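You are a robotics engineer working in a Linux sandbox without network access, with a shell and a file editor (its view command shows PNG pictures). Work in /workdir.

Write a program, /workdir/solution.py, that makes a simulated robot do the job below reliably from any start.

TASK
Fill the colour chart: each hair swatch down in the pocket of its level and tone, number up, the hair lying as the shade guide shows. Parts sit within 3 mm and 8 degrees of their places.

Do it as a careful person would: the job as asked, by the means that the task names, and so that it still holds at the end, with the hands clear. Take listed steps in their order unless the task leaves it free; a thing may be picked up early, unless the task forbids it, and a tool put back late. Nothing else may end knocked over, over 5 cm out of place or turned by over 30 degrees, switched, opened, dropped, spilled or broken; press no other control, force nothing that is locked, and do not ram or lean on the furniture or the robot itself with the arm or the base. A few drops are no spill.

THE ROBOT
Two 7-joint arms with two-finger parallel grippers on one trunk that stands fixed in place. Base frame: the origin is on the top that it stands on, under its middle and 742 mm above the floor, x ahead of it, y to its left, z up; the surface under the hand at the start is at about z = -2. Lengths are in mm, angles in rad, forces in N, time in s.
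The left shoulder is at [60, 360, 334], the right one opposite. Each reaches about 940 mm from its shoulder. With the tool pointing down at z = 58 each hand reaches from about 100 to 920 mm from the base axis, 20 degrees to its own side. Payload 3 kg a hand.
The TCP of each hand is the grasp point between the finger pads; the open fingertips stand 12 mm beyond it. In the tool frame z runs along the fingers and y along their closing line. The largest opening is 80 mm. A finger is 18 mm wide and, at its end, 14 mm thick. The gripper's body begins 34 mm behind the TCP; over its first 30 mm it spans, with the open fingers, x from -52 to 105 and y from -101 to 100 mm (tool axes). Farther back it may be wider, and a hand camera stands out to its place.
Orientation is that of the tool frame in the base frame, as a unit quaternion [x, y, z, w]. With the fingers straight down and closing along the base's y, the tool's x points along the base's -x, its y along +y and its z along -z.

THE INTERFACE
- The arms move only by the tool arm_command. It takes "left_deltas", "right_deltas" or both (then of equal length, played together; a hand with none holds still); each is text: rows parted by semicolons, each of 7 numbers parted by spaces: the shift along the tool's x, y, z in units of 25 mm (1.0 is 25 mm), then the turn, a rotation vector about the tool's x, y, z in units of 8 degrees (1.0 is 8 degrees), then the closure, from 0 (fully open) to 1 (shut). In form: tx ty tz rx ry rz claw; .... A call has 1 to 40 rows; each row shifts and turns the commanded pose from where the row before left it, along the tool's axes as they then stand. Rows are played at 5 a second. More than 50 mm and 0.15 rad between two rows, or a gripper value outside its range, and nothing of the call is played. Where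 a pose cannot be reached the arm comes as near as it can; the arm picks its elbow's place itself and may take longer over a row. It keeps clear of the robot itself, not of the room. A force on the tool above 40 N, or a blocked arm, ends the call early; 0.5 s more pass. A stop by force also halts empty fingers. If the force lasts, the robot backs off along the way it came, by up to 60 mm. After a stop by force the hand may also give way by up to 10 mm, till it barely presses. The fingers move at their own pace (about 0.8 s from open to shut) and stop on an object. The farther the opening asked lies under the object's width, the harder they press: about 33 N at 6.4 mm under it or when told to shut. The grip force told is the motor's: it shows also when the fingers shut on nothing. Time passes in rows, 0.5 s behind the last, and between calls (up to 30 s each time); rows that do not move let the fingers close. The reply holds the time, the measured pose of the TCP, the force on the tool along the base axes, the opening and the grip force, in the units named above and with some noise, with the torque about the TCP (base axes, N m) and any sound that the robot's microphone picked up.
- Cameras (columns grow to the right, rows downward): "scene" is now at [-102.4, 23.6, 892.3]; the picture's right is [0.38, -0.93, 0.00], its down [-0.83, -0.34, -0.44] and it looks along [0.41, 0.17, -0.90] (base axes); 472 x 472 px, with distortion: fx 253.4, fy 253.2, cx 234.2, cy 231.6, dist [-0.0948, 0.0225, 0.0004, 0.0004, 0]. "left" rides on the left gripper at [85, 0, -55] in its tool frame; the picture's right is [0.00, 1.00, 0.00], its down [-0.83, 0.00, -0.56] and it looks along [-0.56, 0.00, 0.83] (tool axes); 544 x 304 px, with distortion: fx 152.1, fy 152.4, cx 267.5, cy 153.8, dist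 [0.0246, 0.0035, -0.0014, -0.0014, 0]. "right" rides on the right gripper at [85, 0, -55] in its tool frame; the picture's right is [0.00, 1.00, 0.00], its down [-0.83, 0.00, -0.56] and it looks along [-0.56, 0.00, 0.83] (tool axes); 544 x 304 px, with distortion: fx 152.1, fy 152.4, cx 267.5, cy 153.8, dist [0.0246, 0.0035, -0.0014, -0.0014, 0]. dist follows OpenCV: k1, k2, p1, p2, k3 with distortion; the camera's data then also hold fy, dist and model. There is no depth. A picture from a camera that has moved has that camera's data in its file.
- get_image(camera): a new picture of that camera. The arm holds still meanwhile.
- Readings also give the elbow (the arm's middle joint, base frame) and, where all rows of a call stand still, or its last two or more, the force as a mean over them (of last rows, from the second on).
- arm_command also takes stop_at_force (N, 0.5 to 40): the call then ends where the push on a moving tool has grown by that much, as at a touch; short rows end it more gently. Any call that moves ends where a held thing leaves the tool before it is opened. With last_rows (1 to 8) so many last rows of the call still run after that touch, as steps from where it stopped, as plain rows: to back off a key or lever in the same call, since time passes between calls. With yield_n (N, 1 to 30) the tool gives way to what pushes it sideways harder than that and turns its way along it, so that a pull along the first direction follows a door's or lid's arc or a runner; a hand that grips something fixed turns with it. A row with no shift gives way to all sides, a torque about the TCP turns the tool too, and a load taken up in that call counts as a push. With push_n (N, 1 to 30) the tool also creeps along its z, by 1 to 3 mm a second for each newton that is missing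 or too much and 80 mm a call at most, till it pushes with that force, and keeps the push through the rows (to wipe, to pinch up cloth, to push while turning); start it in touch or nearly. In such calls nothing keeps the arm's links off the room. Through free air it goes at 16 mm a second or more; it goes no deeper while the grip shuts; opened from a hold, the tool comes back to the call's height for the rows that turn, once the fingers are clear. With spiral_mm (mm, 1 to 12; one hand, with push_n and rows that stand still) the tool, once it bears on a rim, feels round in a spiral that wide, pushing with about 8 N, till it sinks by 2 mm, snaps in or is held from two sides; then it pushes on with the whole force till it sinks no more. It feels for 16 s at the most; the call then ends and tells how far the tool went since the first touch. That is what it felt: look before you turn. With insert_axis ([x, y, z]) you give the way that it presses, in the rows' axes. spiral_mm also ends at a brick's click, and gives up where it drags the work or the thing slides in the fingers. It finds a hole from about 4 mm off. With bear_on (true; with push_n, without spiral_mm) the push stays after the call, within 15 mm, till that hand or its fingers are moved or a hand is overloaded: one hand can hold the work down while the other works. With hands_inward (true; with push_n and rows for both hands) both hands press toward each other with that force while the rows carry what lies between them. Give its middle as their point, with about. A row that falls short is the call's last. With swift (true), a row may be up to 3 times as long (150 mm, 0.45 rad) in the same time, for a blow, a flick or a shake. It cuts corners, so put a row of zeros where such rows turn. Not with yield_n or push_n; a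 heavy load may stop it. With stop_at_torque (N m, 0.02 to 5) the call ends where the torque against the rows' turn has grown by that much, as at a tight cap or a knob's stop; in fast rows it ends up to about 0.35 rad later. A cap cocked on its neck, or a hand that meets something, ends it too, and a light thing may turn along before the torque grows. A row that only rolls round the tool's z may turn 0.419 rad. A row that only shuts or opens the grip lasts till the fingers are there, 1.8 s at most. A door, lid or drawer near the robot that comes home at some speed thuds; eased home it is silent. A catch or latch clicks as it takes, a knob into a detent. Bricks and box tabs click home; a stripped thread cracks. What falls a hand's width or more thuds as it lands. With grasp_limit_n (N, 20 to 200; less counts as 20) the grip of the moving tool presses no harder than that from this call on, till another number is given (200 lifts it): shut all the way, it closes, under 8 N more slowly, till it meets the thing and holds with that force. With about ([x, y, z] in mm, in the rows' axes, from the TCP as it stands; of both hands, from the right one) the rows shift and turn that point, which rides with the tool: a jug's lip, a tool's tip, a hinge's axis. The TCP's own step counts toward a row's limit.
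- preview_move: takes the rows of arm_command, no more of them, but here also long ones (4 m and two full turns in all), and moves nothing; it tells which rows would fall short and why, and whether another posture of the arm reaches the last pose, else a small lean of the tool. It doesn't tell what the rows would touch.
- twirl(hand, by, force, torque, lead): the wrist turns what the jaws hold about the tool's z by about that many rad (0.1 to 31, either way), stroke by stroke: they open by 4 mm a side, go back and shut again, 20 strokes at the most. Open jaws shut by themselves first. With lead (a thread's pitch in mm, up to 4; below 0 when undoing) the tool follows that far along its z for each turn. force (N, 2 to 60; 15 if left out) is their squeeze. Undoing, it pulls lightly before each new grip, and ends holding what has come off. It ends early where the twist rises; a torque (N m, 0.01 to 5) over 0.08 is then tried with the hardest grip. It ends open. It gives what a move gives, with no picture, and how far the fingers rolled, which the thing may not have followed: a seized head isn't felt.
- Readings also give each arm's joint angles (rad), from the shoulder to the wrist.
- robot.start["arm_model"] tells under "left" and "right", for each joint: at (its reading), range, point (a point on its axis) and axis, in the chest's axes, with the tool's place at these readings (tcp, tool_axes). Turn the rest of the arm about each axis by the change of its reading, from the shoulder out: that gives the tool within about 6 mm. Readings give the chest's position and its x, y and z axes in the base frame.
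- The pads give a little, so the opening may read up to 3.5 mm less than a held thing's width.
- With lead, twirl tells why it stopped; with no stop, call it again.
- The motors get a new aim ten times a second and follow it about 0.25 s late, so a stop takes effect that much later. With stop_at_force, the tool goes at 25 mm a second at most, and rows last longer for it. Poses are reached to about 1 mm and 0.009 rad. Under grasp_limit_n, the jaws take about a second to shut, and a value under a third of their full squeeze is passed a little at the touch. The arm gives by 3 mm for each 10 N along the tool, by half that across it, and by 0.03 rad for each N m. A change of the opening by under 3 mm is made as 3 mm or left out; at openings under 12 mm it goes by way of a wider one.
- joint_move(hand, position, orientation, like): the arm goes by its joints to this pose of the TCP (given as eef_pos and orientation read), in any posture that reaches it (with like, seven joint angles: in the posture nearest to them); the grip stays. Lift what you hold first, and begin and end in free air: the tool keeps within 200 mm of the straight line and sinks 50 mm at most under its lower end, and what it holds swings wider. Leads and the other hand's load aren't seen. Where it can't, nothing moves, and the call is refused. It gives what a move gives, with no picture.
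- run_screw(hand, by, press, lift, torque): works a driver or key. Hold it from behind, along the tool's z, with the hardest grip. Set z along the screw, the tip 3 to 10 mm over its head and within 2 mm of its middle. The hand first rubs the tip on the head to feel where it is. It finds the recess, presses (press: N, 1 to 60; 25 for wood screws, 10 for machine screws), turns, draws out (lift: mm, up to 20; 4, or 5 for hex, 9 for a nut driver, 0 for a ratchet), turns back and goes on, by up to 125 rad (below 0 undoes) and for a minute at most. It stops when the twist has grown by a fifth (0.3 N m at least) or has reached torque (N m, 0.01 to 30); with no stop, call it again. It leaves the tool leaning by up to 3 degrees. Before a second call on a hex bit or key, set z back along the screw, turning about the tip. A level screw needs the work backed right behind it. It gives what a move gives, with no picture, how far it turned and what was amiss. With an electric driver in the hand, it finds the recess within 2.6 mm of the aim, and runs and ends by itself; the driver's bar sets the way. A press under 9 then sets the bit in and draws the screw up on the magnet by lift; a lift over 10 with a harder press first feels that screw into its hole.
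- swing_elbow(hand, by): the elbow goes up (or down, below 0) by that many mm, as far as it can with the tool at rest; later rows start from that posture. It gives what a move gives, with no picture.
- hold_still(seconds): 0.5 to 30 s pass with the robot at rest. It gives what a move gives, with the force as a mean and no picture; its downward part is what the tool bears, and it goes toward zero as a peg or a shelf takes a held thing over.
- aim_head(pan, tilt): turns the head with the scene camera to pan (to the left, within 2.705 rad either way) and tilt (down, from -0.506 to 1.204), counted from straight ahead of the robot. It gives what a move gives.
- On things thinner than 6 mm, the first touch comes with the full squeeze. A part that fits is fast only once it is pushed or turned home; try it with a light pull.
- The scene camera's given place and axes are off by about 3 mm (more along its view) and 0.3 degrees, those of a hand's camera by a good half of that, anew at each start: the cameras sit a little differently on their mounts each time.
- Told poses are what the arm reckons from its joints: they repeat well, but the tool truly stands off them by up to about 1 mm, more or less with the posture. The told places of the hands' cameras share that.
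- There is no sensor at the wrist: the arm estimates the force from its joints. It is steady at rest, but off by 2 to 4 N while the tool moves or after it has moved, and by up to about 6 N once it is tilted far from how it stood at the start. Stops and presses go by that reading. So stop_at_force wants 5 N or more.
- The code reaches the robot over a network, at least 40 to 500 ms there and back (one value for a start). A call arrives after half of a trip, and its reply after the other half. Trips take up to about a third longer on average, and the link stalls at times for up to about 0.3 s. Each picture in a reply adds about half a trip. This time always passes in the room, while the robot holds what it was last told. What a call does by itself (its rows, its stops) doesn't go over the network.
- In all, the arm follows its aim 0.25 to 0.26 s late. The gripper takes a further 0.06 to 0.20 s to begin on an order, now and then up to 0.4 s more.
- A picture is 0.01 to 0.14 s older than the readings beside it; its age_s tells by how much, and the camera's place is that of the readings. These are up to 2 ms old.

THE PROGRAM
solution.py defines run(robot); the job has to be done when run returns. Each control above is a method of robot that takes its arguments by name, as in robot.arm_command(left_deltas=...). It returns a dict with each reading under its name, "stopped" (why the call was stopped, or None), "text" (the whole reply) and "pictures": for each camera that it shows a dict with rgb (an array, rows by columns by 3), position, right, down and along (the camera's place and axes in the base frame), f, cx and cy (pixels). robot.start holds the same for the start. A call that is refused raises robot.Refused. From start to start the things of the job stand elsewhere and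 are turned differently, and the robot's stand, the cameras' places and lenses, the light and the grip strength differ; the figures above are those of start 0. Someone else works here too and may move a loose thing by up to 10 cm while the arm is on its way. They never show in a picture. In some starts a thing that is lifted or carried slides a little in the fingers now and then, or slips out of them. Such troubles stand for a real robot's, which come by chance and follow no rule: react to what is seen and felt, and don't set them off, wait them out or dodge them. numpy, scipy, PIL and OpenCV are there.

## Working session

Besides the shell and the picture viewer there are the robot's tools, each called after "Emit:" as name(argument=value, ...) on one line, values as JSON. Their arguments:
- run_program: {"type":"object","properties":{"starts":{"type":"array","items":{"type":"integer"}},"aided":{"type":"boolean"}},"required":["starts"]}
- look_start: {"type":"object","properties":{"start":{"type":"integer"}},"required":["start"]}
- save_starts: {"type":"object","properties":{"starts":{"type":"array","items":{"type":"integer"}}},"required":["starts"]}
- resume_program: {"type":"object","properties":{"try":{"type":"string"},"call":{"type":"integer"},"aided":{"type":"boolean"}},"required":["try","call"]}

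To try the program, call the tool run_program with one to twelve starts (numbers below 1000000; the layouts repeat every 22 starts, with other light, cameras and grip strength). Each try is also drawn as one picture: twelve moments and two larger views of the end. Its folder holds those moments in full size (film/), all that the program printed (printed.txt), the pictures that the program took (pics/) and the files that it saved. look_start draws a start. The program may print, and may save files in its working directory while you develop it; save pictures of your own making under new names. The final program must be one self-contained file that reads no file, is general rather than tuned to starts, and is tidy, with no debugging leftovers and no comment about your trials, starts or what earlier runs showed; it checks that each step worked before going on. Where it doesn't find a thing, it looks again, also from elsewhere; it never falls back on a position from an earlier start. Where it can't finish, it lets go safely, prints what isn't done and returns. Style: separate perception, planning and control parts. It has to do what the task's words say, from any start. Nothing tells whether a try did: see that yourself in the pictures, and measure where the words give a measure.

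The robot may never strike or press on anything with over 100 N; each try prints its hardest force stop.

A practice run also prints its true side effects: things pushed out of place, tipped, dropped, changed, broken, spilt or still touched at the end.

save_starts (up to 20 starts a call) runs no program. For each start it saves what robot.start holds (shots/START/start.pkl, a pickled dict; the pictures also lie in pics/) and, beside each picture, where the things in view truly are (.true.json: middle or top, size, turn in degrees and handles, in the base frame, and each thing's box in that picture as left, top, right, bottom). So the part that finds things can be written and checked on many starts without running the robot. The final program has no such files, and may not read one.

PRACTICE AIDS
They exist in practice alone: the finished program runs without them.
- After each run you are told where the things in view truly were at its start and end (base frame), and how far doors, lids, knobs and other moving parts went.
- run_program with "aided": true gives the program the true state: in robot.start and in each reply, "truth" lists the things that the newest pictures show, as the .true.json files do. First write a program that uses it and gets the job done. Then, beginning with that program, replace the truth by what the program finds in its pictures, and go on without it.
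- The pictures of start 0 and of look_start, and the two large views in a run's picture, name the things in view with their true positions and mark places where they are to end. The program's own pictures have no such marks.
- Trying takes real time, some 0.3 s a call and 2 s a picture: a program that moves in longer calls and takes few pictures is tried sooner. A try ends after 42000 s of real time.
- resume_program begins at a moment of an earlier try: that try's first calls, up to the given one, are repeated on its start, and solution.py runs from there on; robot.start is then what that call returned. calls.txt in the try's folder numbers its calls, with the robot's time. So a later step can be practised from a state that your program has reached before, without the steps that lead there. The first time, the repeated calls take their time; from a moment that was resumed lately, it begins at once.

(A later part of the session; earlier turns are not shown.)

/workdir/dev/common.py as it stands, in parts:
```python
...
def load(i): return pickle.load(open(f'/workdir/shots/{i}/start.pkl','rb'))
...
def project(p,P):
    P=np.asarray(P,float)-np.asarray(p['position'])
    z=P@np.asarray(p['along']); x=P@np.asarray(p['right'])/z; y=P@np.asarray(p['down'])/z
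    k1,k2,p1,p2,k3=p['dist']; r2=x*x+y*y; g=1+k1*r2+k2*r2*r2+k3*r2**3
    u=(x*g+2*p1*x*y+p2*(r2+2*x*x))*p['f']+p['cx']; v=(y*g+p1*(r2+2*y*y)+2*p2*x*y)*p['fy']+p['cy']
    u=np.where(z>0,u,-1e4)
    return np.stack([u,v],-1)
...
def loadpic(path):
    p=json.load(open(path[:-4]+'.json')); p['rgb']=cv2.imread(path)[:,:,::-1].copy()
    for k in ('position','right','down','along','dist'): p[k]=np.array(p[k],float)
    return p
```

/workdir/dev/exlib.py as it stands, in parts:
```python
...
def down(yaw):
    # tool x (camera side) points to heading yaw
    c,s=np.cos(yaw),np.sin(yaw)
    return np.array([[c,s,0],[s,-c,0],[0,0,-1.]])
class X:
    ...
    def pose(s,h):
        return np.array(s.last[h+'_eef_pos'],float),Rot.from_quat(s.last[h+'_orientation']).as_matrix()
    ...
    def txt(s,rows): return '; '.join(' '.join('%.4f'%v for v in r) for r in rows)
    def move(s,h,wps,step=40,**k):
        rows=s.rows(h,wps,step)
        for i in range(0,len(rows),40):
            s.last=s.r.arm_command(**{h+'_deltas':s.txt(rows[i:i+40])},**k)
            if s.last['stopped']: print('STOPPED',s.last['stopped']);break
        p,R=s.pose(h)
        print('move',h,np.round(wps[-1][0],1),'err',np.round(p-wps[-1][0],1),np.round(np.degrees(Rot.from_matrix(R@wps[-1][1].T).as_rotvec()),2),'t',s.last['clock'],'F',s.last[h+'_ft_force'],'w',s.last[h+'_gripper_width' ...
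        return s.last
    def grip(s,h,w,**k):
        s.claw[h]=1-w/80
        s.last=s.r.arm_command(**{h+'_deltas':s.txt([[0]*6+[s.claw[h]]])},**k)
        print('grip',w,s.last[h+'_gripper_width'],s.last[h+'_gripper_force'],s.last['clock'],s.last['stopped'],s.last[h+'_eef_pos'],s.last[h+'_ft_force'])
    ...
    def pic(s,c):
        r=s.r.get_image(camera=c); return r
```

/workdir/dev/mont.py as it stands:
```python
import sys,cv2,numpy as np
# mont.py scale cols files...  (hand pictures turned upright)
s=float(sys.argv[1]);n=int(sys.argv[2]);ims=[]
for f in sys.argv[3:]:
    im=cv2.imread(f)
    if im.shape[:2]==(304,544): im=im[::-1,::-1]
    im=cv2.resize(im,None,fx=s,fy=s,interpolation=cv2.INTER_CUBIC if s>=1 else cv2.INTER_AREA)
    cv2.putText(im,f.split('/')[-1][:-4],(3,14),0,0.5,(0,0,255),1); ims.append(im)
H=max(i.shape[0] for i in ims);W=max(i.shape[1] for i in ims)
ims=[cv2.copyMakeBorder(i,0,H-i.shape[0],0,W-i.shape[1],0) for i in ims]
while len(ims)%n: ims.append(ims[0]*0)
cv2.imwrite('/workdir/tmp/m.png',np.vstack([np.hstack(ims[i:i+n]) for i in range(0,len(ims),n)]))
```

View /workdir/tmp/a.png

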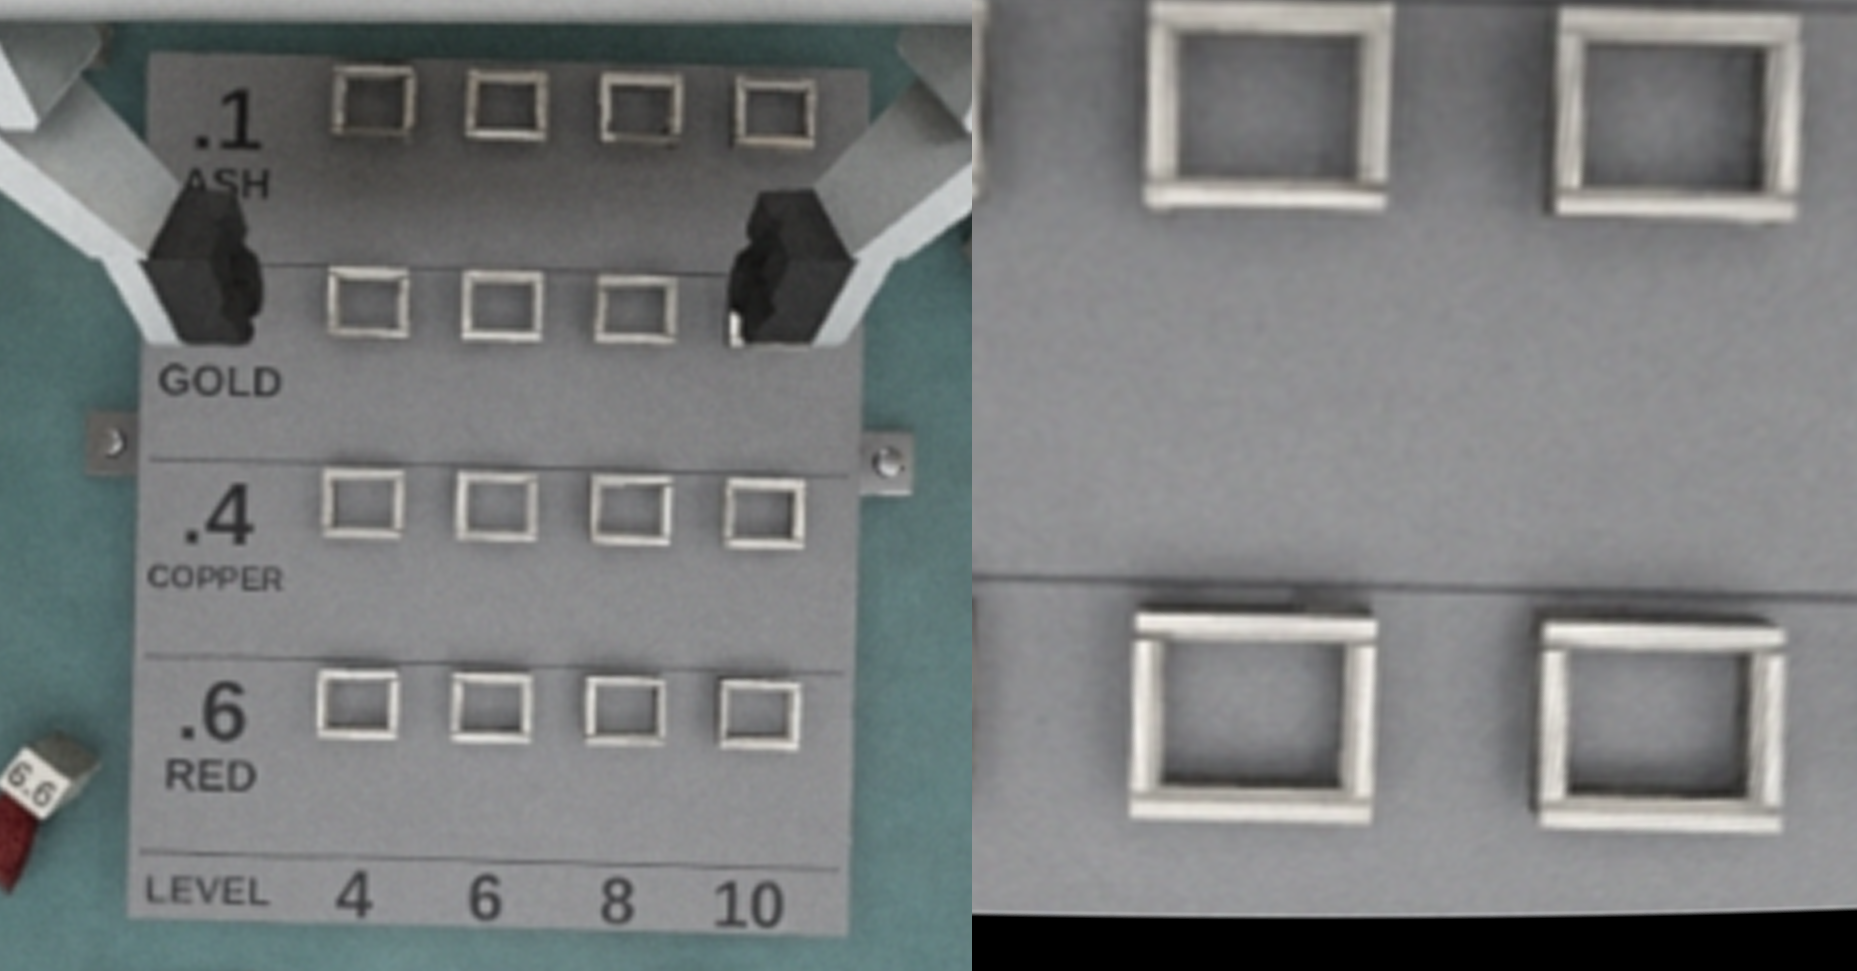

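View /workdir/tmp/b.png

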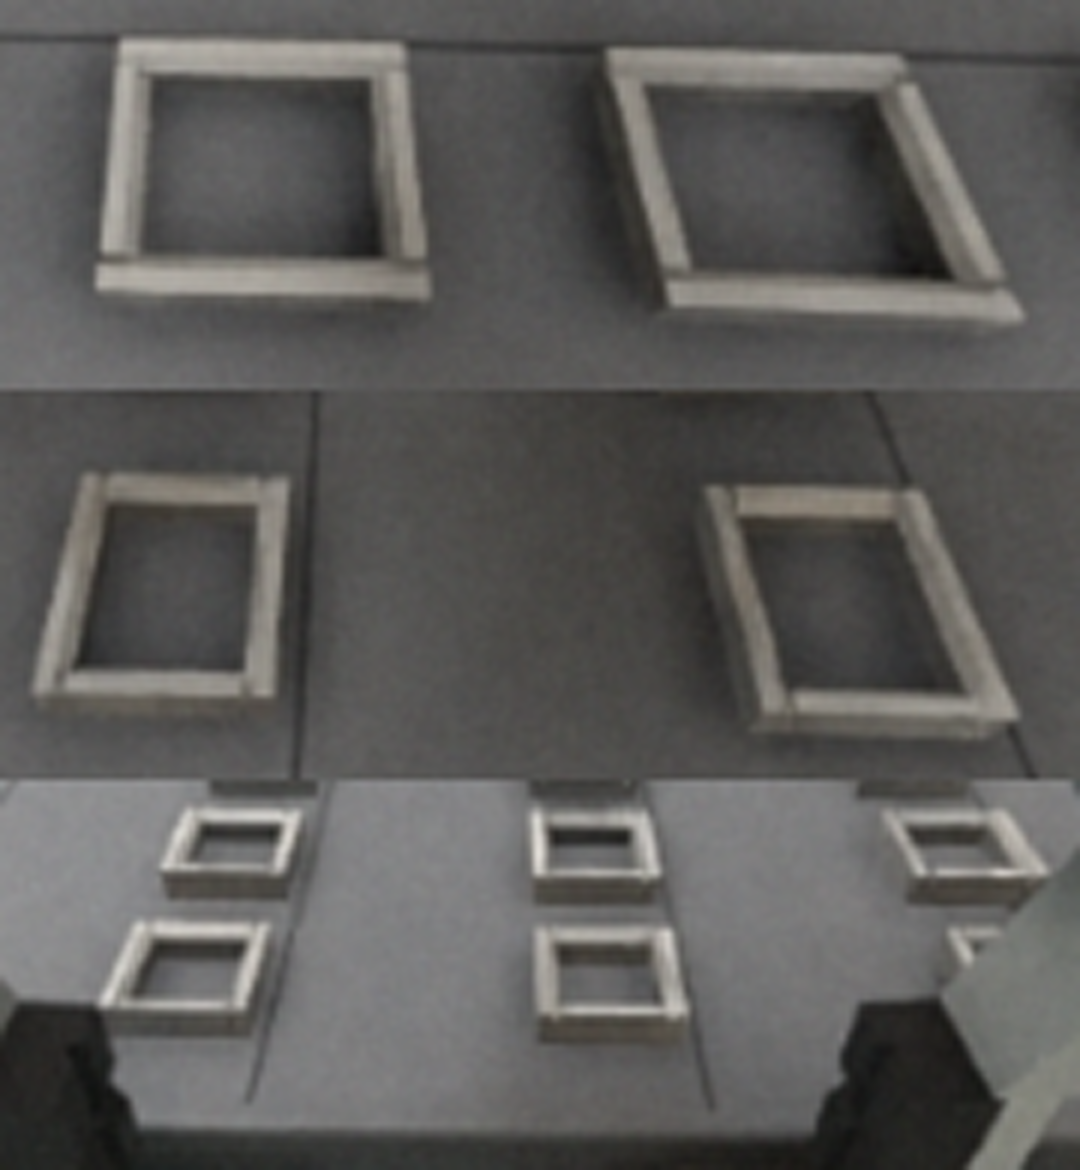

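```bash
cd /workdir
cd dev; cat > ba.py <<'E'
from common import *
from scipy.optimize import least_squares
from scipy.spatial.transform import Rotation as Rot
import sys,glob
def adj(p,m):
    q=dict(p);A=np.stack([p['right'],p['down'],p['along']],1)
    q['position']=p['position']+A@m[:3];A=A@Rot.from_rotvec(m[3:6]).as_matrix()
    q['right'],q['down'],q['along']=A.T
    if len(m)>6: q['f']=p['f']*(1+m[6]);q['fy']=p['fy']*(1+m[7]);q['cx']=p['cx']+m[8];q['cy']=p['cy']+m[9];q['dist']=p['dist']+np.r_[m[10],0,0,0,0]
    return q
def pk(c):
    x,y,z,a,pu,pv=c;u=np.array([np.sin(a),-np.cos(a),0]);v=np.array([np.cos(a),np.sin(a),0])
    return np.array([np.array([x,y,z])+u*pu*(j-1.5)+v*pv*(1.5-i) for i in range(4) for j in range(4)]),u,v
s=.25
gu,gv=np.meshgrid(np.arange(-22,22.01,s),np.arange(-20,20.01,s))
T=((abs(gu)<13.6)&(abs(gv)<11.6)&~((abs(gu)<10.6)&(abs(gv)<8.6))).astype(np.float32);T=cv2.GaussianBlur(T,(0,0),2)[20:-20,20:-20]
def meas(p,c):
    P,u,v=pk(c);out=[]
    for k,q in enumerate(P):
        uv=project(p,q+gu[...,None]*u+gv[...,None]*v).astype(np.float32)
        w=uv[20:-20,20:-20]
        if w.min()<0 or w[...,0].max()>543 or w[...,1].max()>270: continue
        if ((w[...,1]>195)&(abs(w[...,0]-267)>55)).any(): continue
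        a=cv2.remap(p['rgb'].astype(np.float32).mean(2),uv[...,0],uv[...,1],cv2.INTER_CUBIC)
        r=cv2.matchTemplate(a,T,cv2.TM_CCOEFF_NORMED);_,val,_,(i,j)=cv2.minMaxLoc(r)
        if val<.6 or min(i,j)<1 or max(i,j)>39: continue
        f=lambda a,b,c:(a-c)/(2*(a-2*b+c))
        out.append((k,project(p,q+u*s*(i-20+f(*r[j,i-1:i+2]))+v*s*(j-20+f(*r[j-1:j+2,i]))),val))
    return out
if __name__=='__main__':
  for d,ks,h in (('005_start4',('003','006','008','010','012','042','045','047'),'right'),('004_start4',('002','004','006','014'),'left')):
    Ps=[loadpic(f'/workdir/runs/{d}/pics/{k}_{h}.png') for k in ks]
    for n in (6,11):
      x=np.r_[397,-28,8,-0.025,46,69,np.zeros(n)]
      for it in range(3):
        M=[meas(adj(p,x[6:]),x[:6]) for p in Ps]
        def res(x):
            P=pk(x[:6])[0]
            return np.concatenate([(project(adj(p,x[6:]),P[[k for k,_,_ in m]])-np.array([u for _,u,_ in m])).ravel() for p,m in zip(Ps,M) if m]+[x[6:9]*.05])
        r=least_squares(res,x,x_scale='jac');x=r.x
      print(h,[len(m) for m in M],'rms',np.std(r.fun).round(3),x[:6].round(3),x[6:9].round(2),np.degrees(x[9:12]).round(2),x[12:].round(4))
  for i in range(5):
    s=load(i);print([(s['pictures'][c]['fy'],s['pictures'][c]['cx'],s['pictures'][c]['cy'],s['pictures'][c]['dist'][0]) for c in ('left','right')])
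    for h in ('left','right'):
        R=Rot.from_quat(s[h+'_orientation']).as_matrix();print((R.T@(s['pictures'][h]['position']-s[h+'_eef_pos'])).round(1),(R.T@s['pictures'][h]['along']).round(3))
E
python3 ba.py
```

```text
right [15, 14, 9, 6, 6, 6, 3, 4] rms 0.186 [ 3.97223e+02 -2.57470e+01  1.03440e+01 -2.60000e-02  4.59690e+01
  6.88170e+01] [ 1.34  0.97 -2.28] [0.01 0.1  0.04] []
right [15, 14, 9, 6, 6, 6, 3, 4] rms 0.173 [ 3.97185e+02 -2.57050e+01  1.03250e+01 -2.60000e-02  4.60150e+01
  6.88250e+01] [ 1.39  0.94 -1.98] [-0.02 -0.01  0.07] [-0.0022 -0.0017 -0.391   0.0886 -0.0011]
left [16, 11, 7, 5] rms 0.153 [ 3.9655e+02 -2.4939e+01  8.1490e+00 -3.4000e-02  4.5803e+01  6.8748e+01] [0.52 0.03 1.07] [-0.08  0.13  0.44] []
left [16, 11, 7, 5] rms 0.1 [ 3.95763e+02 -2.49920e+01  7.92800e+00 -4.60000e-02  4.60360e+01
  6.91330e+01] [ 1.48 -1.28 -0.15] [-0.15 -0.43  1.  ] [ 0.0052  0.0074 -0.6484 -0.6867 -0.0011]
[(152.4, 267.5, 153.8, np.float64(0.0246)), (152.4, 267.5, 153.8, np.float64(0.0246))]
[ 85.1  -0.8 -55.8] [-0.563 -0.001  0.827]
[ 85.5   0.6 -55.9] [-0.562 -0.001  0.827]
[(152.4, 267.5, 153.8, np.float64(0.0246)), (152.4, 267.5, 153.8, np.float64(0.0246))]
[ 85.1  -0.9 -56. ] [-0.563  0.001  0.826]
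[ 85.5   0.4 -56. ] [-0.564  0.     0.826]
[(152.4, 267.5, 153.8, np.float64(0.0246)), (152.4, 267.5, 153.8, np.float64(0.0246))]
[ 85.4  -0.6 -55.9] [-0.563  0.001  0.827]
[ 85.5   0.6 -55.8] [-0.563 -0.     0.827]
[(152.4, 267.5, 153.8, np.float64(0.0246)), (152.4, 267.5, 153.8, np.float64(0.0246))]
[ 85.1  -0.6 -56.1] [-0.562  0.     0.827]
[ 85.6   0.5 -56.1] [-0.563  0.001  0.826]
[(152.4, 267.5, 153.8, np.float64(0.0246)), (152.4, 267.5, 153.8, np.float64(0.0246))]
[ 85.1  -0.7 -55.9] [-0.562 -0.001  0.827]
[ 85.5   0.8 -55.9] [-0.562 -0.001  0.827]
```

```bash
cd /workdir/dev; python3 -c "
from common import *
d='/workdir/runs/005_start4/pics/'
ims=[loadpic(d+'003_right.png')['rgb'],loadpic(d+'047_right.png')['rgb'],load(1)['pictures']['left']['rgb']]
c=[np.hstack([i[190:250,160:220],i[190:250,318:378]]) for i in ims]
c=np.vstack(c)[:,:,::-1]; c=(255*(c/255.)**.6).astype(np.uint8)
cv2.imwrite('../tmp/a.png',cv2.resize(c,None,fx=7,fy=7,interpolation=cv2.INTER_CUBIC))
"
```

```text
(no output)
```

View /workdir/tmp/a.png

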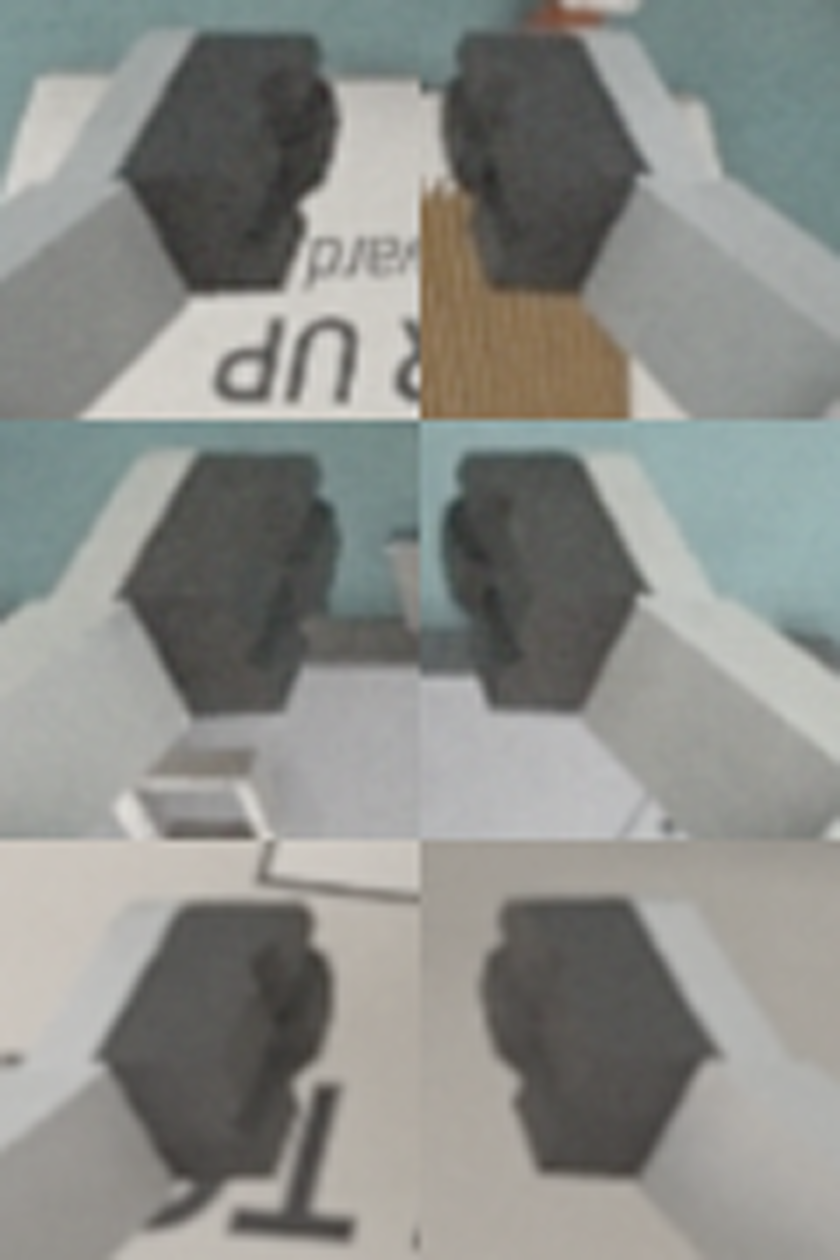

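```bash
cd /workdir/dev; find / \( -iname "*.ttf" -o -iname "*.otf" \) 2>/dev/null | head -5; cat > padfit.py <<'E'
from common import *
from scipy.optimize import least_squares
from scipy.ndimage import map_coordinates
from scipy.spatial.transform import Rotation as Rot
import itertools
def toolcam(s,h):
    p=dict(s['pictures'][h]);R=Rot.from_quat(s[h+'_orientation']).as_matrix()
    p['position']=R.T@(p['position']-s[h+'_eef_pos'])
    for k in ('right','down','along'):p[k]=R.T@p[k]
    return p
def edges(g,w=80):
    a,b,z0,z1=g;t=np.linspace(.2,.8,7)[:,None];P=[];O=[]
    for s in (-1,1):
        y=s*(w/2+b);yi=s*(w/2+1)
        c=np.array([[a,yi,z1],[a,y,z1],[a,y,z0],[-a,y,z0],[-a,yi,z0]])
        for k,o in enumerate([(0,0,1),(0,s,0),(0,s,0),(-1,0,0)]):
            P.append(c[k]*(1-t)+c[k+1]*t);O.append(np.tile(o,(7,1)))
    return np.array(P),np.array(O,float)
def img_edges(p,g,d):
    P,O=edges(g);uv=project(p,P-d);t=uv[:,-1]-uv[:,0];n=np.stack([t[:,1],-t[:,0]],1);n/=np.linalg.norm(n,axis=1)[:,None]
    n*=np.sign(((project(p,P+O-d)-uv)[:,0]*n).sum(1))[:,None]
    return uv.reshape(-1,2),np.repeat(n,7,0)
def samp(I,uv): return map_coordinates(I,[uv[...,1],uv[...,0]],order=1)
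g=np.array([8.75,8.5,-6,12.]);data=[]
for i in range(22):
  s=load(i)
  for h in ('left','right'):
    p=toolcam(s,h);I=p['rgb'].astype(np.float32).mean(2);L=np.log(I+10);A=np.stack([p['right'],p['down'],p['along']],1)
    D=np.array(list(itertools.product(np.arange(-5,5.1,.7),np.arange(-5,5.1,.7),np.arange(-8,8.1,1))))@A.T
    _,n=img_edges(p,g,np.zeros(3));uv=project(p,edges(g)[0].reshape(-1,3)[None]-D[:,None])
    sc=np.clip(samp(L,uv+1.5*n)-samp(L,uv-1.5*n),-1,.6).mean(1);d=D[sc.argmax()]
    uv,n=img_edges(p,g,d);ts=np.arange(-3,3.01,.1)
    q=uv[:,None]+ts[None,:,None]*n[:,None];Is=cv2.GaussianBlur(I,(0,0),.7)
    gr=map_coordinates(Is,[(q+.5*n[:,None])[...,1],(q+.5*n[:,None])[...,0]],order=3)-map_coordinates(Is,[(q-.5*n[:,None])[...,1],(q-.5*n[:,None])[...,0]],order=3)
    data.append((p,uv+ts[gr.argmax(1)][:,None]*n,n,d,A))
def res(x):
    D=x[4:].reshape(-1,3)
    return np.concatenate([((img_edges(p,x[:4],d)[0]-e)*n).sum(1) for (p,e,n,_,_),d in zip(data,D)]+[D.ravel()*.1])
r=least_squares(res,np.r_[g,np.concatenate([d[3] for d in data])],loss='soft_l1',f_scale=.3)
D=r.x[4:].reshape(-1,3);print(r.x[:4],np.median(abs(r.fun)));print('mean L',D[::2].mean(0),'R',D[1::2].mean(0))
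C=np.array([d[4].T@x for d,x in zip(data,D)]);print('cam sd',C.std(0),'max',abs(C).max(0));print('start4',C[8],C[9]);print(np.median(r.fun[:44*56].reshape(44,8,7),axis=0).round(2))
E
python3 padfit.py
```

```text
[ 9.5553368   8.97558647 -5.69512597  9.4330216 ] 0.16753691531465642
mean L [-0.06336249  1.08610894  0.31531631] R [ 0.01764453 -0.32025907 -0.34947258]
cam sd [1.31687322 1.06483967 2.03840743] max [3.80661884 2.13772791 4.58229973]
start4 [ 1.00736449  1.42041378 -1.74639962] [ 1.60848917  1.15348732 -2.71480265]
[[ 0.03  0.02  0.   -0.02  0.03  0.05  0.05]
 [ 0.75  0.05 -0.   -0.   -0.13 -0.13 -0.15]
 [-0.06 -0.02  0.01  0.03  0.03  0.02  0.01]
 [-0.06  0.02  0.03  0.04  0.04  0.03  0.05]
 [ 0.06  0.06  0.04  0.04  0.04  0.04  0.04]
 [ 0.73  0.06 -0.02  0.01 -0.09 -0.12 -0.13]
 [ 0.04 -0.03 -0.04 -0.02 -0.    0.02  0.07]
 [-0.11 -0.07 -0.04  0.04  0.07  0.07  0.12]]
```

```bash
cd /workdir/dev; cat > tmp1.py <<'E'
from common import *
p=loadpic('/workdir/runs/004_start4/pics/011_right.png');p2=loadpic('/workdir/runs/004_start4/pics/015_right.png');p3=loadpic('/workdir/runs/005_start4/pics/063_left.png')
def side(p,y,x0,x1,z0,z1,s):
    X,Z=np.meshgrid(np.arange(x0,x1,s),np.arange(z1,z0,-s));uv=project(p,np.stack([X,X*0+y,Z],-1)).astype(np.float32)
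    im=cv2.remap(p['rgb'],uv[...,0],uv[...,1],cv2.INTER_CUBIC)[:,:,::-1].copy()
    for x in range(x0,x1,50):
        for z in range(0,z1,50): cv2.circle(im,(int((x-x0)/s),int((z1-z)/s)),2,(0,0,255),-1)
        cv2.putText(im,str(x),(int((x-x0)/s),12),0,.35,(0,0,255))
    return im
cv2.imwrite('../tmp/a.png',np.hstack([side(p,0,-200,150,-20,420,.7),side(p,0,250,500,-20,420,.7),side(p2,60,250,500,-20,420,.7),side(p3,-360,-150,250,-20,420,.7)]))
E
python3 tmp1.py
```

```text
(no output)
```

View /workdir/tmp/a.png

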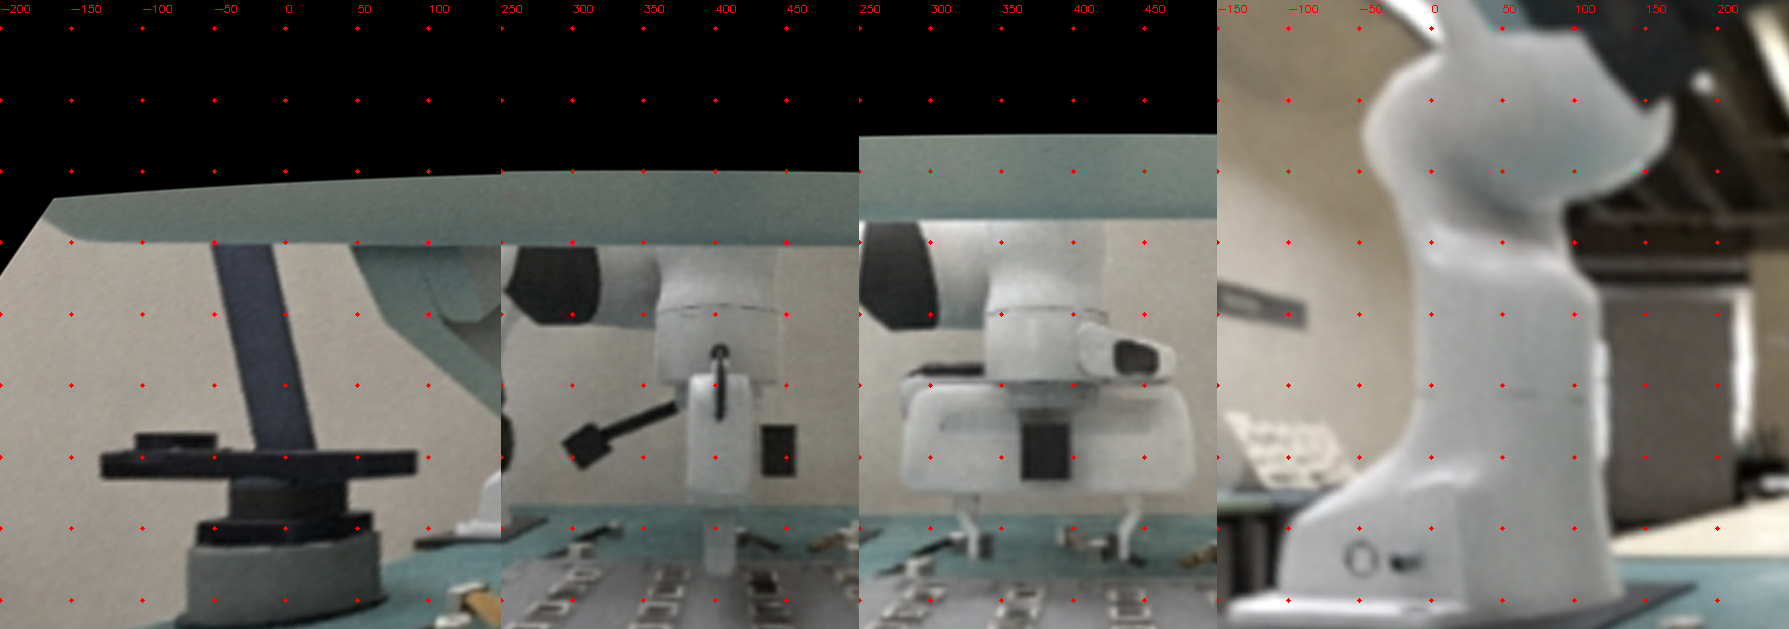

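```bash
cd /workdir
cat > dev/ex3.py <<'E'
def run(robot):
    x=X(robot); h='right'
    T=lambda a,ax='y':Rot.from_euler(ax,a,degrees=True).as_matrix()
    x.move('left',[((400,350,300),down(np.pi))])
    cmd=[x.pose(h)]
    def go(p,R,step=40,**k):
        rows=x.rows(h,[(p,R)],step,frm=cmd[0]); x.last=robot.arm_command(right_deltas=x.txt(rows),**k)
        q,Q=x.pose(h); cmd[0]=(q,Q) if x.last['stopped'] else (np.array(p,float),R)
        print(np.round(p,1),'err',np.round(q-p,1),'z',q[2],'F',x.last['right_ft_force'],x.last['clock'],x.last['stopped'])
    D=down(np.radians(-91)); b=np.array([339.3,-235,15.])
    x.grip(h,40); go(b+[0,0,40],D); go(b,D); x.grip(h,0); x.pic(h); go(b+[0,0,40],D)
    a=-0.026;u=np.array([np.sin(a),-np.cos(a),0]);v=np.array([np.cos(a),np.sin(a),0]);c=np.array([397,-25.4,0])+u*23-v*34.5;C=down(np.pi+a)
    go(c+[0,0,55],C)
    for du,dv in [(0,0),(1,0),(2,0),(3,0),(-1,0),(-2,0),(-3,0),(0,1),(0,2),(0,3),(0,-1),(0,-2),(0,-3)]:
        print('--',du,dv); q=c+du*u+dv*v
        go(q+[0,0,36],C); go(q+[0,0,20],C,2,stop_at_force=6)
    x.pic(h)
    go(c+[0,0,55],C); go(b+[0,0,40],D); go(b+[0,0,-3],D,3,stop_at_force=5); x.grip(h,40); go(b+[0,0,40],D)
    print('hair grip'); m=b+[0,-30,-3]
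    go(m+[0,0,40],D); go(m,D); x.grip(h,0,grasp_limit_n=20); go(m+[0,0,40],D); x.pic(h); go(m,D); x.grip(h,40); go(m+[0,0,40],D)
    print('roll grip'); Dr=D@T(15,'x')
    go(b+[0,0,40],D); go(b+[0,0,40],Dr); go(b+[0,0,1],Dr,stop_at_force=6); x.grip(h,0); go(b+[0,0,40],Dr); x.pic(h); go(b+[0,0,40],D); go(b-[0,0,4],D,3,stop_at_force=5); x.grip(h,80); go(b+[0,0,40],D)
    print('end grip'); m=b+[0,-20,-6]; E=down(np.pi)
    go(m+[0,0,40],E); go(m,E,stop_at_force=6); x.pic(h); x.grip(h,0); go(m+[0,0,40],E); x.pic(h); go(m,E,stop_at_force=5); x.grip(h,80); go(m+[0,0,60],E)
    print('touch'); x.grip(h,0)
    go((300,-190,30),E); go((300,-190,0),E,1.5,stop_at_force=5); go((300,-190,50),E)
    go((330,-40,50),E); go((330,-40,30),E); go((330,-40,5),E,1.5,stop_at_force=5); go((330,-40,150),E)
    go((200,0,150),down(-1.5)); go((75,0,150),down(0)); go((75,0,90),down(0),3,stop_at_force=5); go((200,0,150),down(0))
E
cat dev/exlib.py dev/ex3.py > solution.py
```

```text
(no output)
```

Emit:
run_program(starts=[4])

```text
start 4: the program ran to its end; ended at 122 s after 79 calls; force stops 1, the hardest at 170 N; side effects: none; picture: runs/006_start4/film.png
truly, at the start (base frame, mm): hair swatch middle [519.0, -273.0, 4.0], turned 116.0 degrees; hair swatch middle [444.0, -196.0, 4.0], turned -47.0 degrees; hair swatch middle [401.0, 339.0, 4.0], turned 28.0 degrees; hair swatch middle [339.0, -255.0, 4.0], turned -1.0 degrees; hair swatch middle [439.0, 241.0, 4.0], turned 58.0 degrees; hair swatch middle [415.0, -291.0, 4.0], turned 32.0 degrees; hair swatch middle [145.0, -14.0, 4.0], turned 63.0 degrees; hair swatch middle [169.0, 113.0, 4.0], turned 19.0 degrees; hair swatch middle [260.0, 292.0, 4.0], turned -52.0 degrees; hair swatch middle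 [552.0, 148.0, 4.0], turned 84.0 degrees; hair swatch middle [151.0, -93.0, 4.0], turned -55.0 degrees; hair swatch middle [524.0, 234.0, 4.0], turned -66.0 degrees; hair swatch middle [235.0, -221.0, 4.0], turned 145.0 degrees; hair swatch middle [254.0, 168.0, 4.0], turned -128.0 degrees; hair swatch middle [297.0, -416.0, 4.0], turned -166.0 degrees; hair swatch middle [588.0, 299.0, 4.0], turned 72.0 degrees
truly, at the end (base frame, mm): hair swatch middle [519.0, -273.0, 4.0], turned 116.0 degrees; hair swatch middle [444.0, -196.0, 4.0], turned -47.0 degrees; hair swatch middle [401.0, 339.0, 4.0], turned 28.0 degrees; hair swatch middle [310.0, -255.0, 4.0], turned 7.0 degrees; hair swatch middle [439.0, 241.0, 4.0], turned 58.0 degrees; hair swatch middle [145.0, -14.0, 4.0], turned 63.0 degrees; hair swatch middle [169.0, 113.0, 4.0], turned 19.0 degrees; hair swatch middle [260.0, 292.0, 4.0], turned -52.0 degrees; hair swatch middle [552.0, 148.0, 4.0], turned 84.0 degrees; hair swatch middle [151.0, -93.0, 4.0], turned -55.0 degrees; hair swatch middle [524.0, 234.0, 4.0], turned -66.0 degrees; hair swatch middle [235.0, -221.0, 4.0], turned 145.0 degrees; hair swatch middle [254.0, 168.0, 4.0], turned -128.0 degrees; hair swatch middle [297.0, -416.0, 4.0], turned -166.0 degrees; hair swatch middle [588.0, 299.0, 4.0], turned 72.0 degrees
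 row 1 (right hand): the force on the tool changed by as much as was asked; the commanded pose now lies on the row's line, as far along as the tool got
grip 0 0.0 0.0 71.0 None [340.8, -234.4, 32.9] [0.3, 1.3, 0.4]
[ 339.3 -235.    55. ] err [-0.6 -0.4 -0.2] z 54.8 F [-0.3, 0.1, 0.8] 71.8 None
[ 339.3 -235.    55. ] err [-0.3 -0.4 -0.6] z 54.4 F [-0.2, -0.5, -0.6] 73.5 None
[ 339.3 -235.    11. ] err [ 0.  -0.3 14.4] z 25.4 F [0.2, -0.1, 1.3] 76.5 stopped in row 12 (right hand): the force on the tool changed by as much as was asked; the commanded pose now lies on the row's line, as far along as the tool got
grip 80 80.1 0.1 78.0 None [338.9, -235.5, 25.8] [-0.3, -0.3, 2.5]
[ 339.3 -235.    55. ] err [-0.4  0.  -0.6] z 54.4 F [0.3, -0.6, -0.1] 78.8 None
end grip
[ 339.3 -255.    49. ] err [-0.2  0.  -0.1] z 48.9 F [-0.5, -0.1, 0.3] 81.9 None
[ 339.3 -255.     9. ] err [0.1 0.5 0. ] z 9.0 F [-0.6, -0.6, -0.2] 84.1 None
grip 0 0.0 16.5 88.2 None [339.4, -254.5, 8.9] [-0.6, -0.6, -0.2]
[ 339.3 -255.    49. ] err [ 0.3  0.  -0.5] z 48.5 F [-0.7, -0.5, -0.9] 89.1 None
[ 339.3 -255.     9. ] err [-0.4  0.3  0.3] z 9.3 F [0.3, -1.2, 0.8] 91.4 None
grip 80 79.4 0.0 92.8 None [338.8, -254.7, 9.3] [0.4, -1.1, 0.8]
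[ 339.3 -255.    69. ] err [-0.2  0.3 -0.4] z 68.6 F [-0.6, -1.2, -0.4] 93.8 None
touch
grip 0 0.0 27.4 97.8 None [339.2, -254.8, 68.3] [-0.4, -1.0, -0.2]
[ 300 -190   30] err [-0.1  0.8 -0.1] z 29.9 F [-0.8, -0.3, -0.2] 99.2 None
[ 300 -190    0] err [0.5 0.8 7.4] z 7.4 F [-0.9, -0.5, 0.0] 103.2 stopped in row 17 (right hand): the force on the tool changed by as much as was asked; the commanded pose now lies on the row's line, as far along as the tool got
[ 300 -190   50] err [-0.2 -1.   0.7] z 50.7 F [0.1, -0.5, -0.2] 104.2 None
[330 -40  50] err [-0.5  0.3 -0.2] z 49.8 F [-0.8, -0.6, -0.1] 105.5 None
[330 -40  30] err [ 0.1 -0.5 -0.3] z 29.7 F [0.4, -0.4, -0.3] 106.3 None
[330 -40   5] err [-0.4 -0.2 12.6] z 17.6 F [-0.3, 0.4, 0.8] 109.0 stopped in row 11 (right hand): the force on the tool changed by as much as was asked; the commanded pose now lies on the row's line, as far along as the tool got
[330 -40 150] err [-0.8 -0.6 -0.2] z 149.8 F [0.1, 0.8, 0.0] 110.4 None
[200   0 150] err [-0.7  0.2 -0.7] z 149.3 F [0.2, -0.9, -0.6] 113.4 None
[ 75   0 150] err [-0.9  0.3 -1.1] z 148.9 F [0.4, -0.3, -0.1] 116.2 None
[75  0 90] err [-0.4 -0.3 -1. ] z 89.0 F [0.0, -0.7, 0.3] 120.8 None
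[200   0 150] err [ 0.  -0.5 -0.1] z 149.9 F [-1.2, 0.0, -0.2] 122.1 None
```

```bash
cd /workdir/runs/006_start4; sed 's/the force on the tool changed by as much.*/TOUCH/' printed.txt | cut -c1-260 | head -66 | grep -v "36\. \] err"; cd pics; python3 /workdir/dev/mont.py 1 3 $(ls 0*.png | grep -v 000_)
```

```text
move left [400 350 300] err [1.5 0.  0.3] [0.   0.   0.11] t 2.3 F [-0.6, -3.3, -0.2] w 80.1 []
grip 40 39.9 0.1 3.5 None [441.1, -293.1, 319.0] [-0.6, 0.1, -0.5]
[ 339.3 -235.    55. ] err [ 0.  -0.5 -0.3] z 54.7 F [-1.2, 0.1, 0.3] 6.5 None
[ 339.3 -235.    15. ] err [-0.1  0.   0.2] z 15.2 F [-0.4, 0.0, 1.1] 7.2 None
grip 0 19.2 35.0 8.4 None [338.7, -235.9, 14.8] [-0.7, -0.8, 0.7]
[ 339.3 -235.    55. ] err [-0.6 -0.5 -0.2] z 54.8 F [0.1, -0.7, -0.8] 9.3 None
[361.9 -47.5  55. ] err [-0.   0.7 -0.5] z 54.5 F [-0.2, -0.3, -0.1] 12.3 None
-- 0 0
[361.9 -47.5  20. ] err [ 0.4 -0.5  5. ] z 25.0 F [-0.8, -0.3, 1.0] 15.3 stopped in row 8 (right hand): TOUCH
-- 1 0
[361.9 -48.5  20. ] err [-0.1  0.8  5.1] z 25.1 F [-1.1, -0.4, 0.0] 18.2 stopped in row 8 (right hand): TOUCH
-- 2 0
[361.9 -49.5  20. ] err [0.  0.3 9.3] z 29.3 F [-0.5, 1.7, 1.5] 20.8 stopped in row 6 (right hand): TOUCH
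-- 3 0
[361.8 -50.5  20. ] err [-0.4 -0.7  9.9] z 29.9 F [0.2, 0.1, 2.3] 23.2 stopped in row 6 (right hand): TOUCH
-- -1 0
[361.9 -46.5  20. ] err [ 0.8 -0.4  7.8] z 27.8 F [-0.6, -0.3, 0.8] 26.0 stopped in row 7 (right hand): TOUCH
-- -2 0
[362.  -45.5  20. ] err [-0.2  1.1  9.8] z 29.8 F [0.3, 0.3, 0.4] 28.6 stopped in row 6 (right hand): TOUCH
-- -3 0
[362.  -44.5  20. ] err [-0.9 -0.9  9.5] z 29.5 F [0.2, 0.0, -0.3] 31.2 stopped in row 6 (right hand): TOUCH
-- 0 1
[362.9 -47.5  20. ] err [0.4 0.9 8.5] z 28.5 F [-0.5, -0.1, 0.5] 33.8 stopped in row 6 (right hand): TOUCH
-- 0 2
[363.9 -47.5  20. ] err [ 0.3 -0.3  9. ] z 29.0 F [-0.4, -0.3, 0.2] 36.2 stopped in row 5 (right hand): TOUCH
-- 0 3
[364.9 -47.6  20. ] err [-0.9 -0.5  8.9] z 28.9 F [-0.6, 1.1, 0.2] 38.8 stopped in row 6 (right hand): TOUCH
-- 0 -1
[360.9 -47.5  20. ] err [1.1 0.5 4.7] z 24.7 F [-1.1, 0.1, 0.6] 41.7 stopped in row 8 (right hand): TOUCH
-- 0 -2
[359.9 -47.4  20. ] err [-1.1 -0.5  9.8] z 29.8 F [0.0, -1.0, -0.2] 44.3 stopped in row 5 (right hand): TOUCH
-- 0 -3
[358.9 -47.4  20. ] err [ 0.7 -0.3  9.8] z 29.8 F [-1.0, -0.2, 0.2] 46.8 stopped in row 6 (right hand): TOUCH
[361.9 -47.5  55. ] err [-0.8 -0.2 -0.6] z 54.4 F [-1.0, -0.3, -0.5] 47.7 None
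[ 339.3 -235.    55. ] err [-0.9  0.3  0. ] z 55.0 F [0.2, -1.2, -0.9] 51.0 None
[ 339.3 -235.    12. ] err [-0.4  0.6  2.5] z 14.5 F [-0.6, -0.9, 0.5] 54.8 stopped in row 15 (right hand): TOUCH
grip 40 40.2 0.0 56.0 None [338.9, -234.4, 14.5] [-0.6, -0.8, 0.6]
[ 339.3 -235.    55. ] err [-0.5 -0.8 -0.4] z 54.6 F [-0.7, 0.6, 0.0] 57.0 None
hair grip
[ 339.3 -265.    52. ] err [-0.5  0.2 -0.6] z 51.4 F [-0.6, 0.4, -0.1] 57.7 None
[ 339.3 -265.    12. ] err [ 0.1 -0.5 -0.3] z 11.7 F [-0.8, -0.4, 1.3] 58.5 None
grip 0 17.5 20.4 60.5 None [339.3, -265.2, 14.5] [0.9, -1.0, 9.3]
[ 339.3 -265.    52. ] err [-0.4 -0.6 -0.6] z 51.4 F [-0.5, -0.6, 0.0] 61.6 stopped in row 1 (right hand): the held thing left the tool; the commanded pose is now the measured one
[ 339.3 -265.    12. ] err [ 0.5 -0.5  6.8] z 18.8 F [-0.8, 0.0, 4.7] 62.8 stopped in row 1 (right hand): the force on the tool passed its limit at 170 N (the readings are from after the stop); the commanded pose is now the measured one
grip 40 39.9 0.1 64.0 None [341.3, -264.6, 19.0] [-0.2, -0.7, 0.3]
[ 339.3 -265.    52. ] err [1.4 0.6 0.2] z 52.2 F [0.3, -0.6, -0.7] 64.8 None
roll grip
[ 339.3 -235.    55. ] err [0.5 0.5 0.1] z 55.1 F [-0.3, -1.0, 0.2] 65.6 None
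[ 339.3 -235.    55. ] err [ 1.   0.5 -0.1] z 54.9 F [0.0, -0.1, 0.0] 67.0 None
[ 339.3 -235.    16. ] err [ 1.4  0.8 17.1] z 33.1 F [-2.0, 0.6, 3.1] 68.8 stopped in row 1 (right hand): TOUCH
grip 0 0.0 0.0 71.0 None [340.8, -234.4, 32.9] [0.3, 1.3, 0.4]
[ 339.3 -235.    55. ] err [-0.6 -0.4 -0.2] z 54.8 F [-0.3, 0.1, 0.8] 71.8 None
[ 339.3 -235.    55. ] err [-0.3 -0.4 -0.6] z 54.4 F [-0.2, -0.5, -0.6] 73.5 None
```

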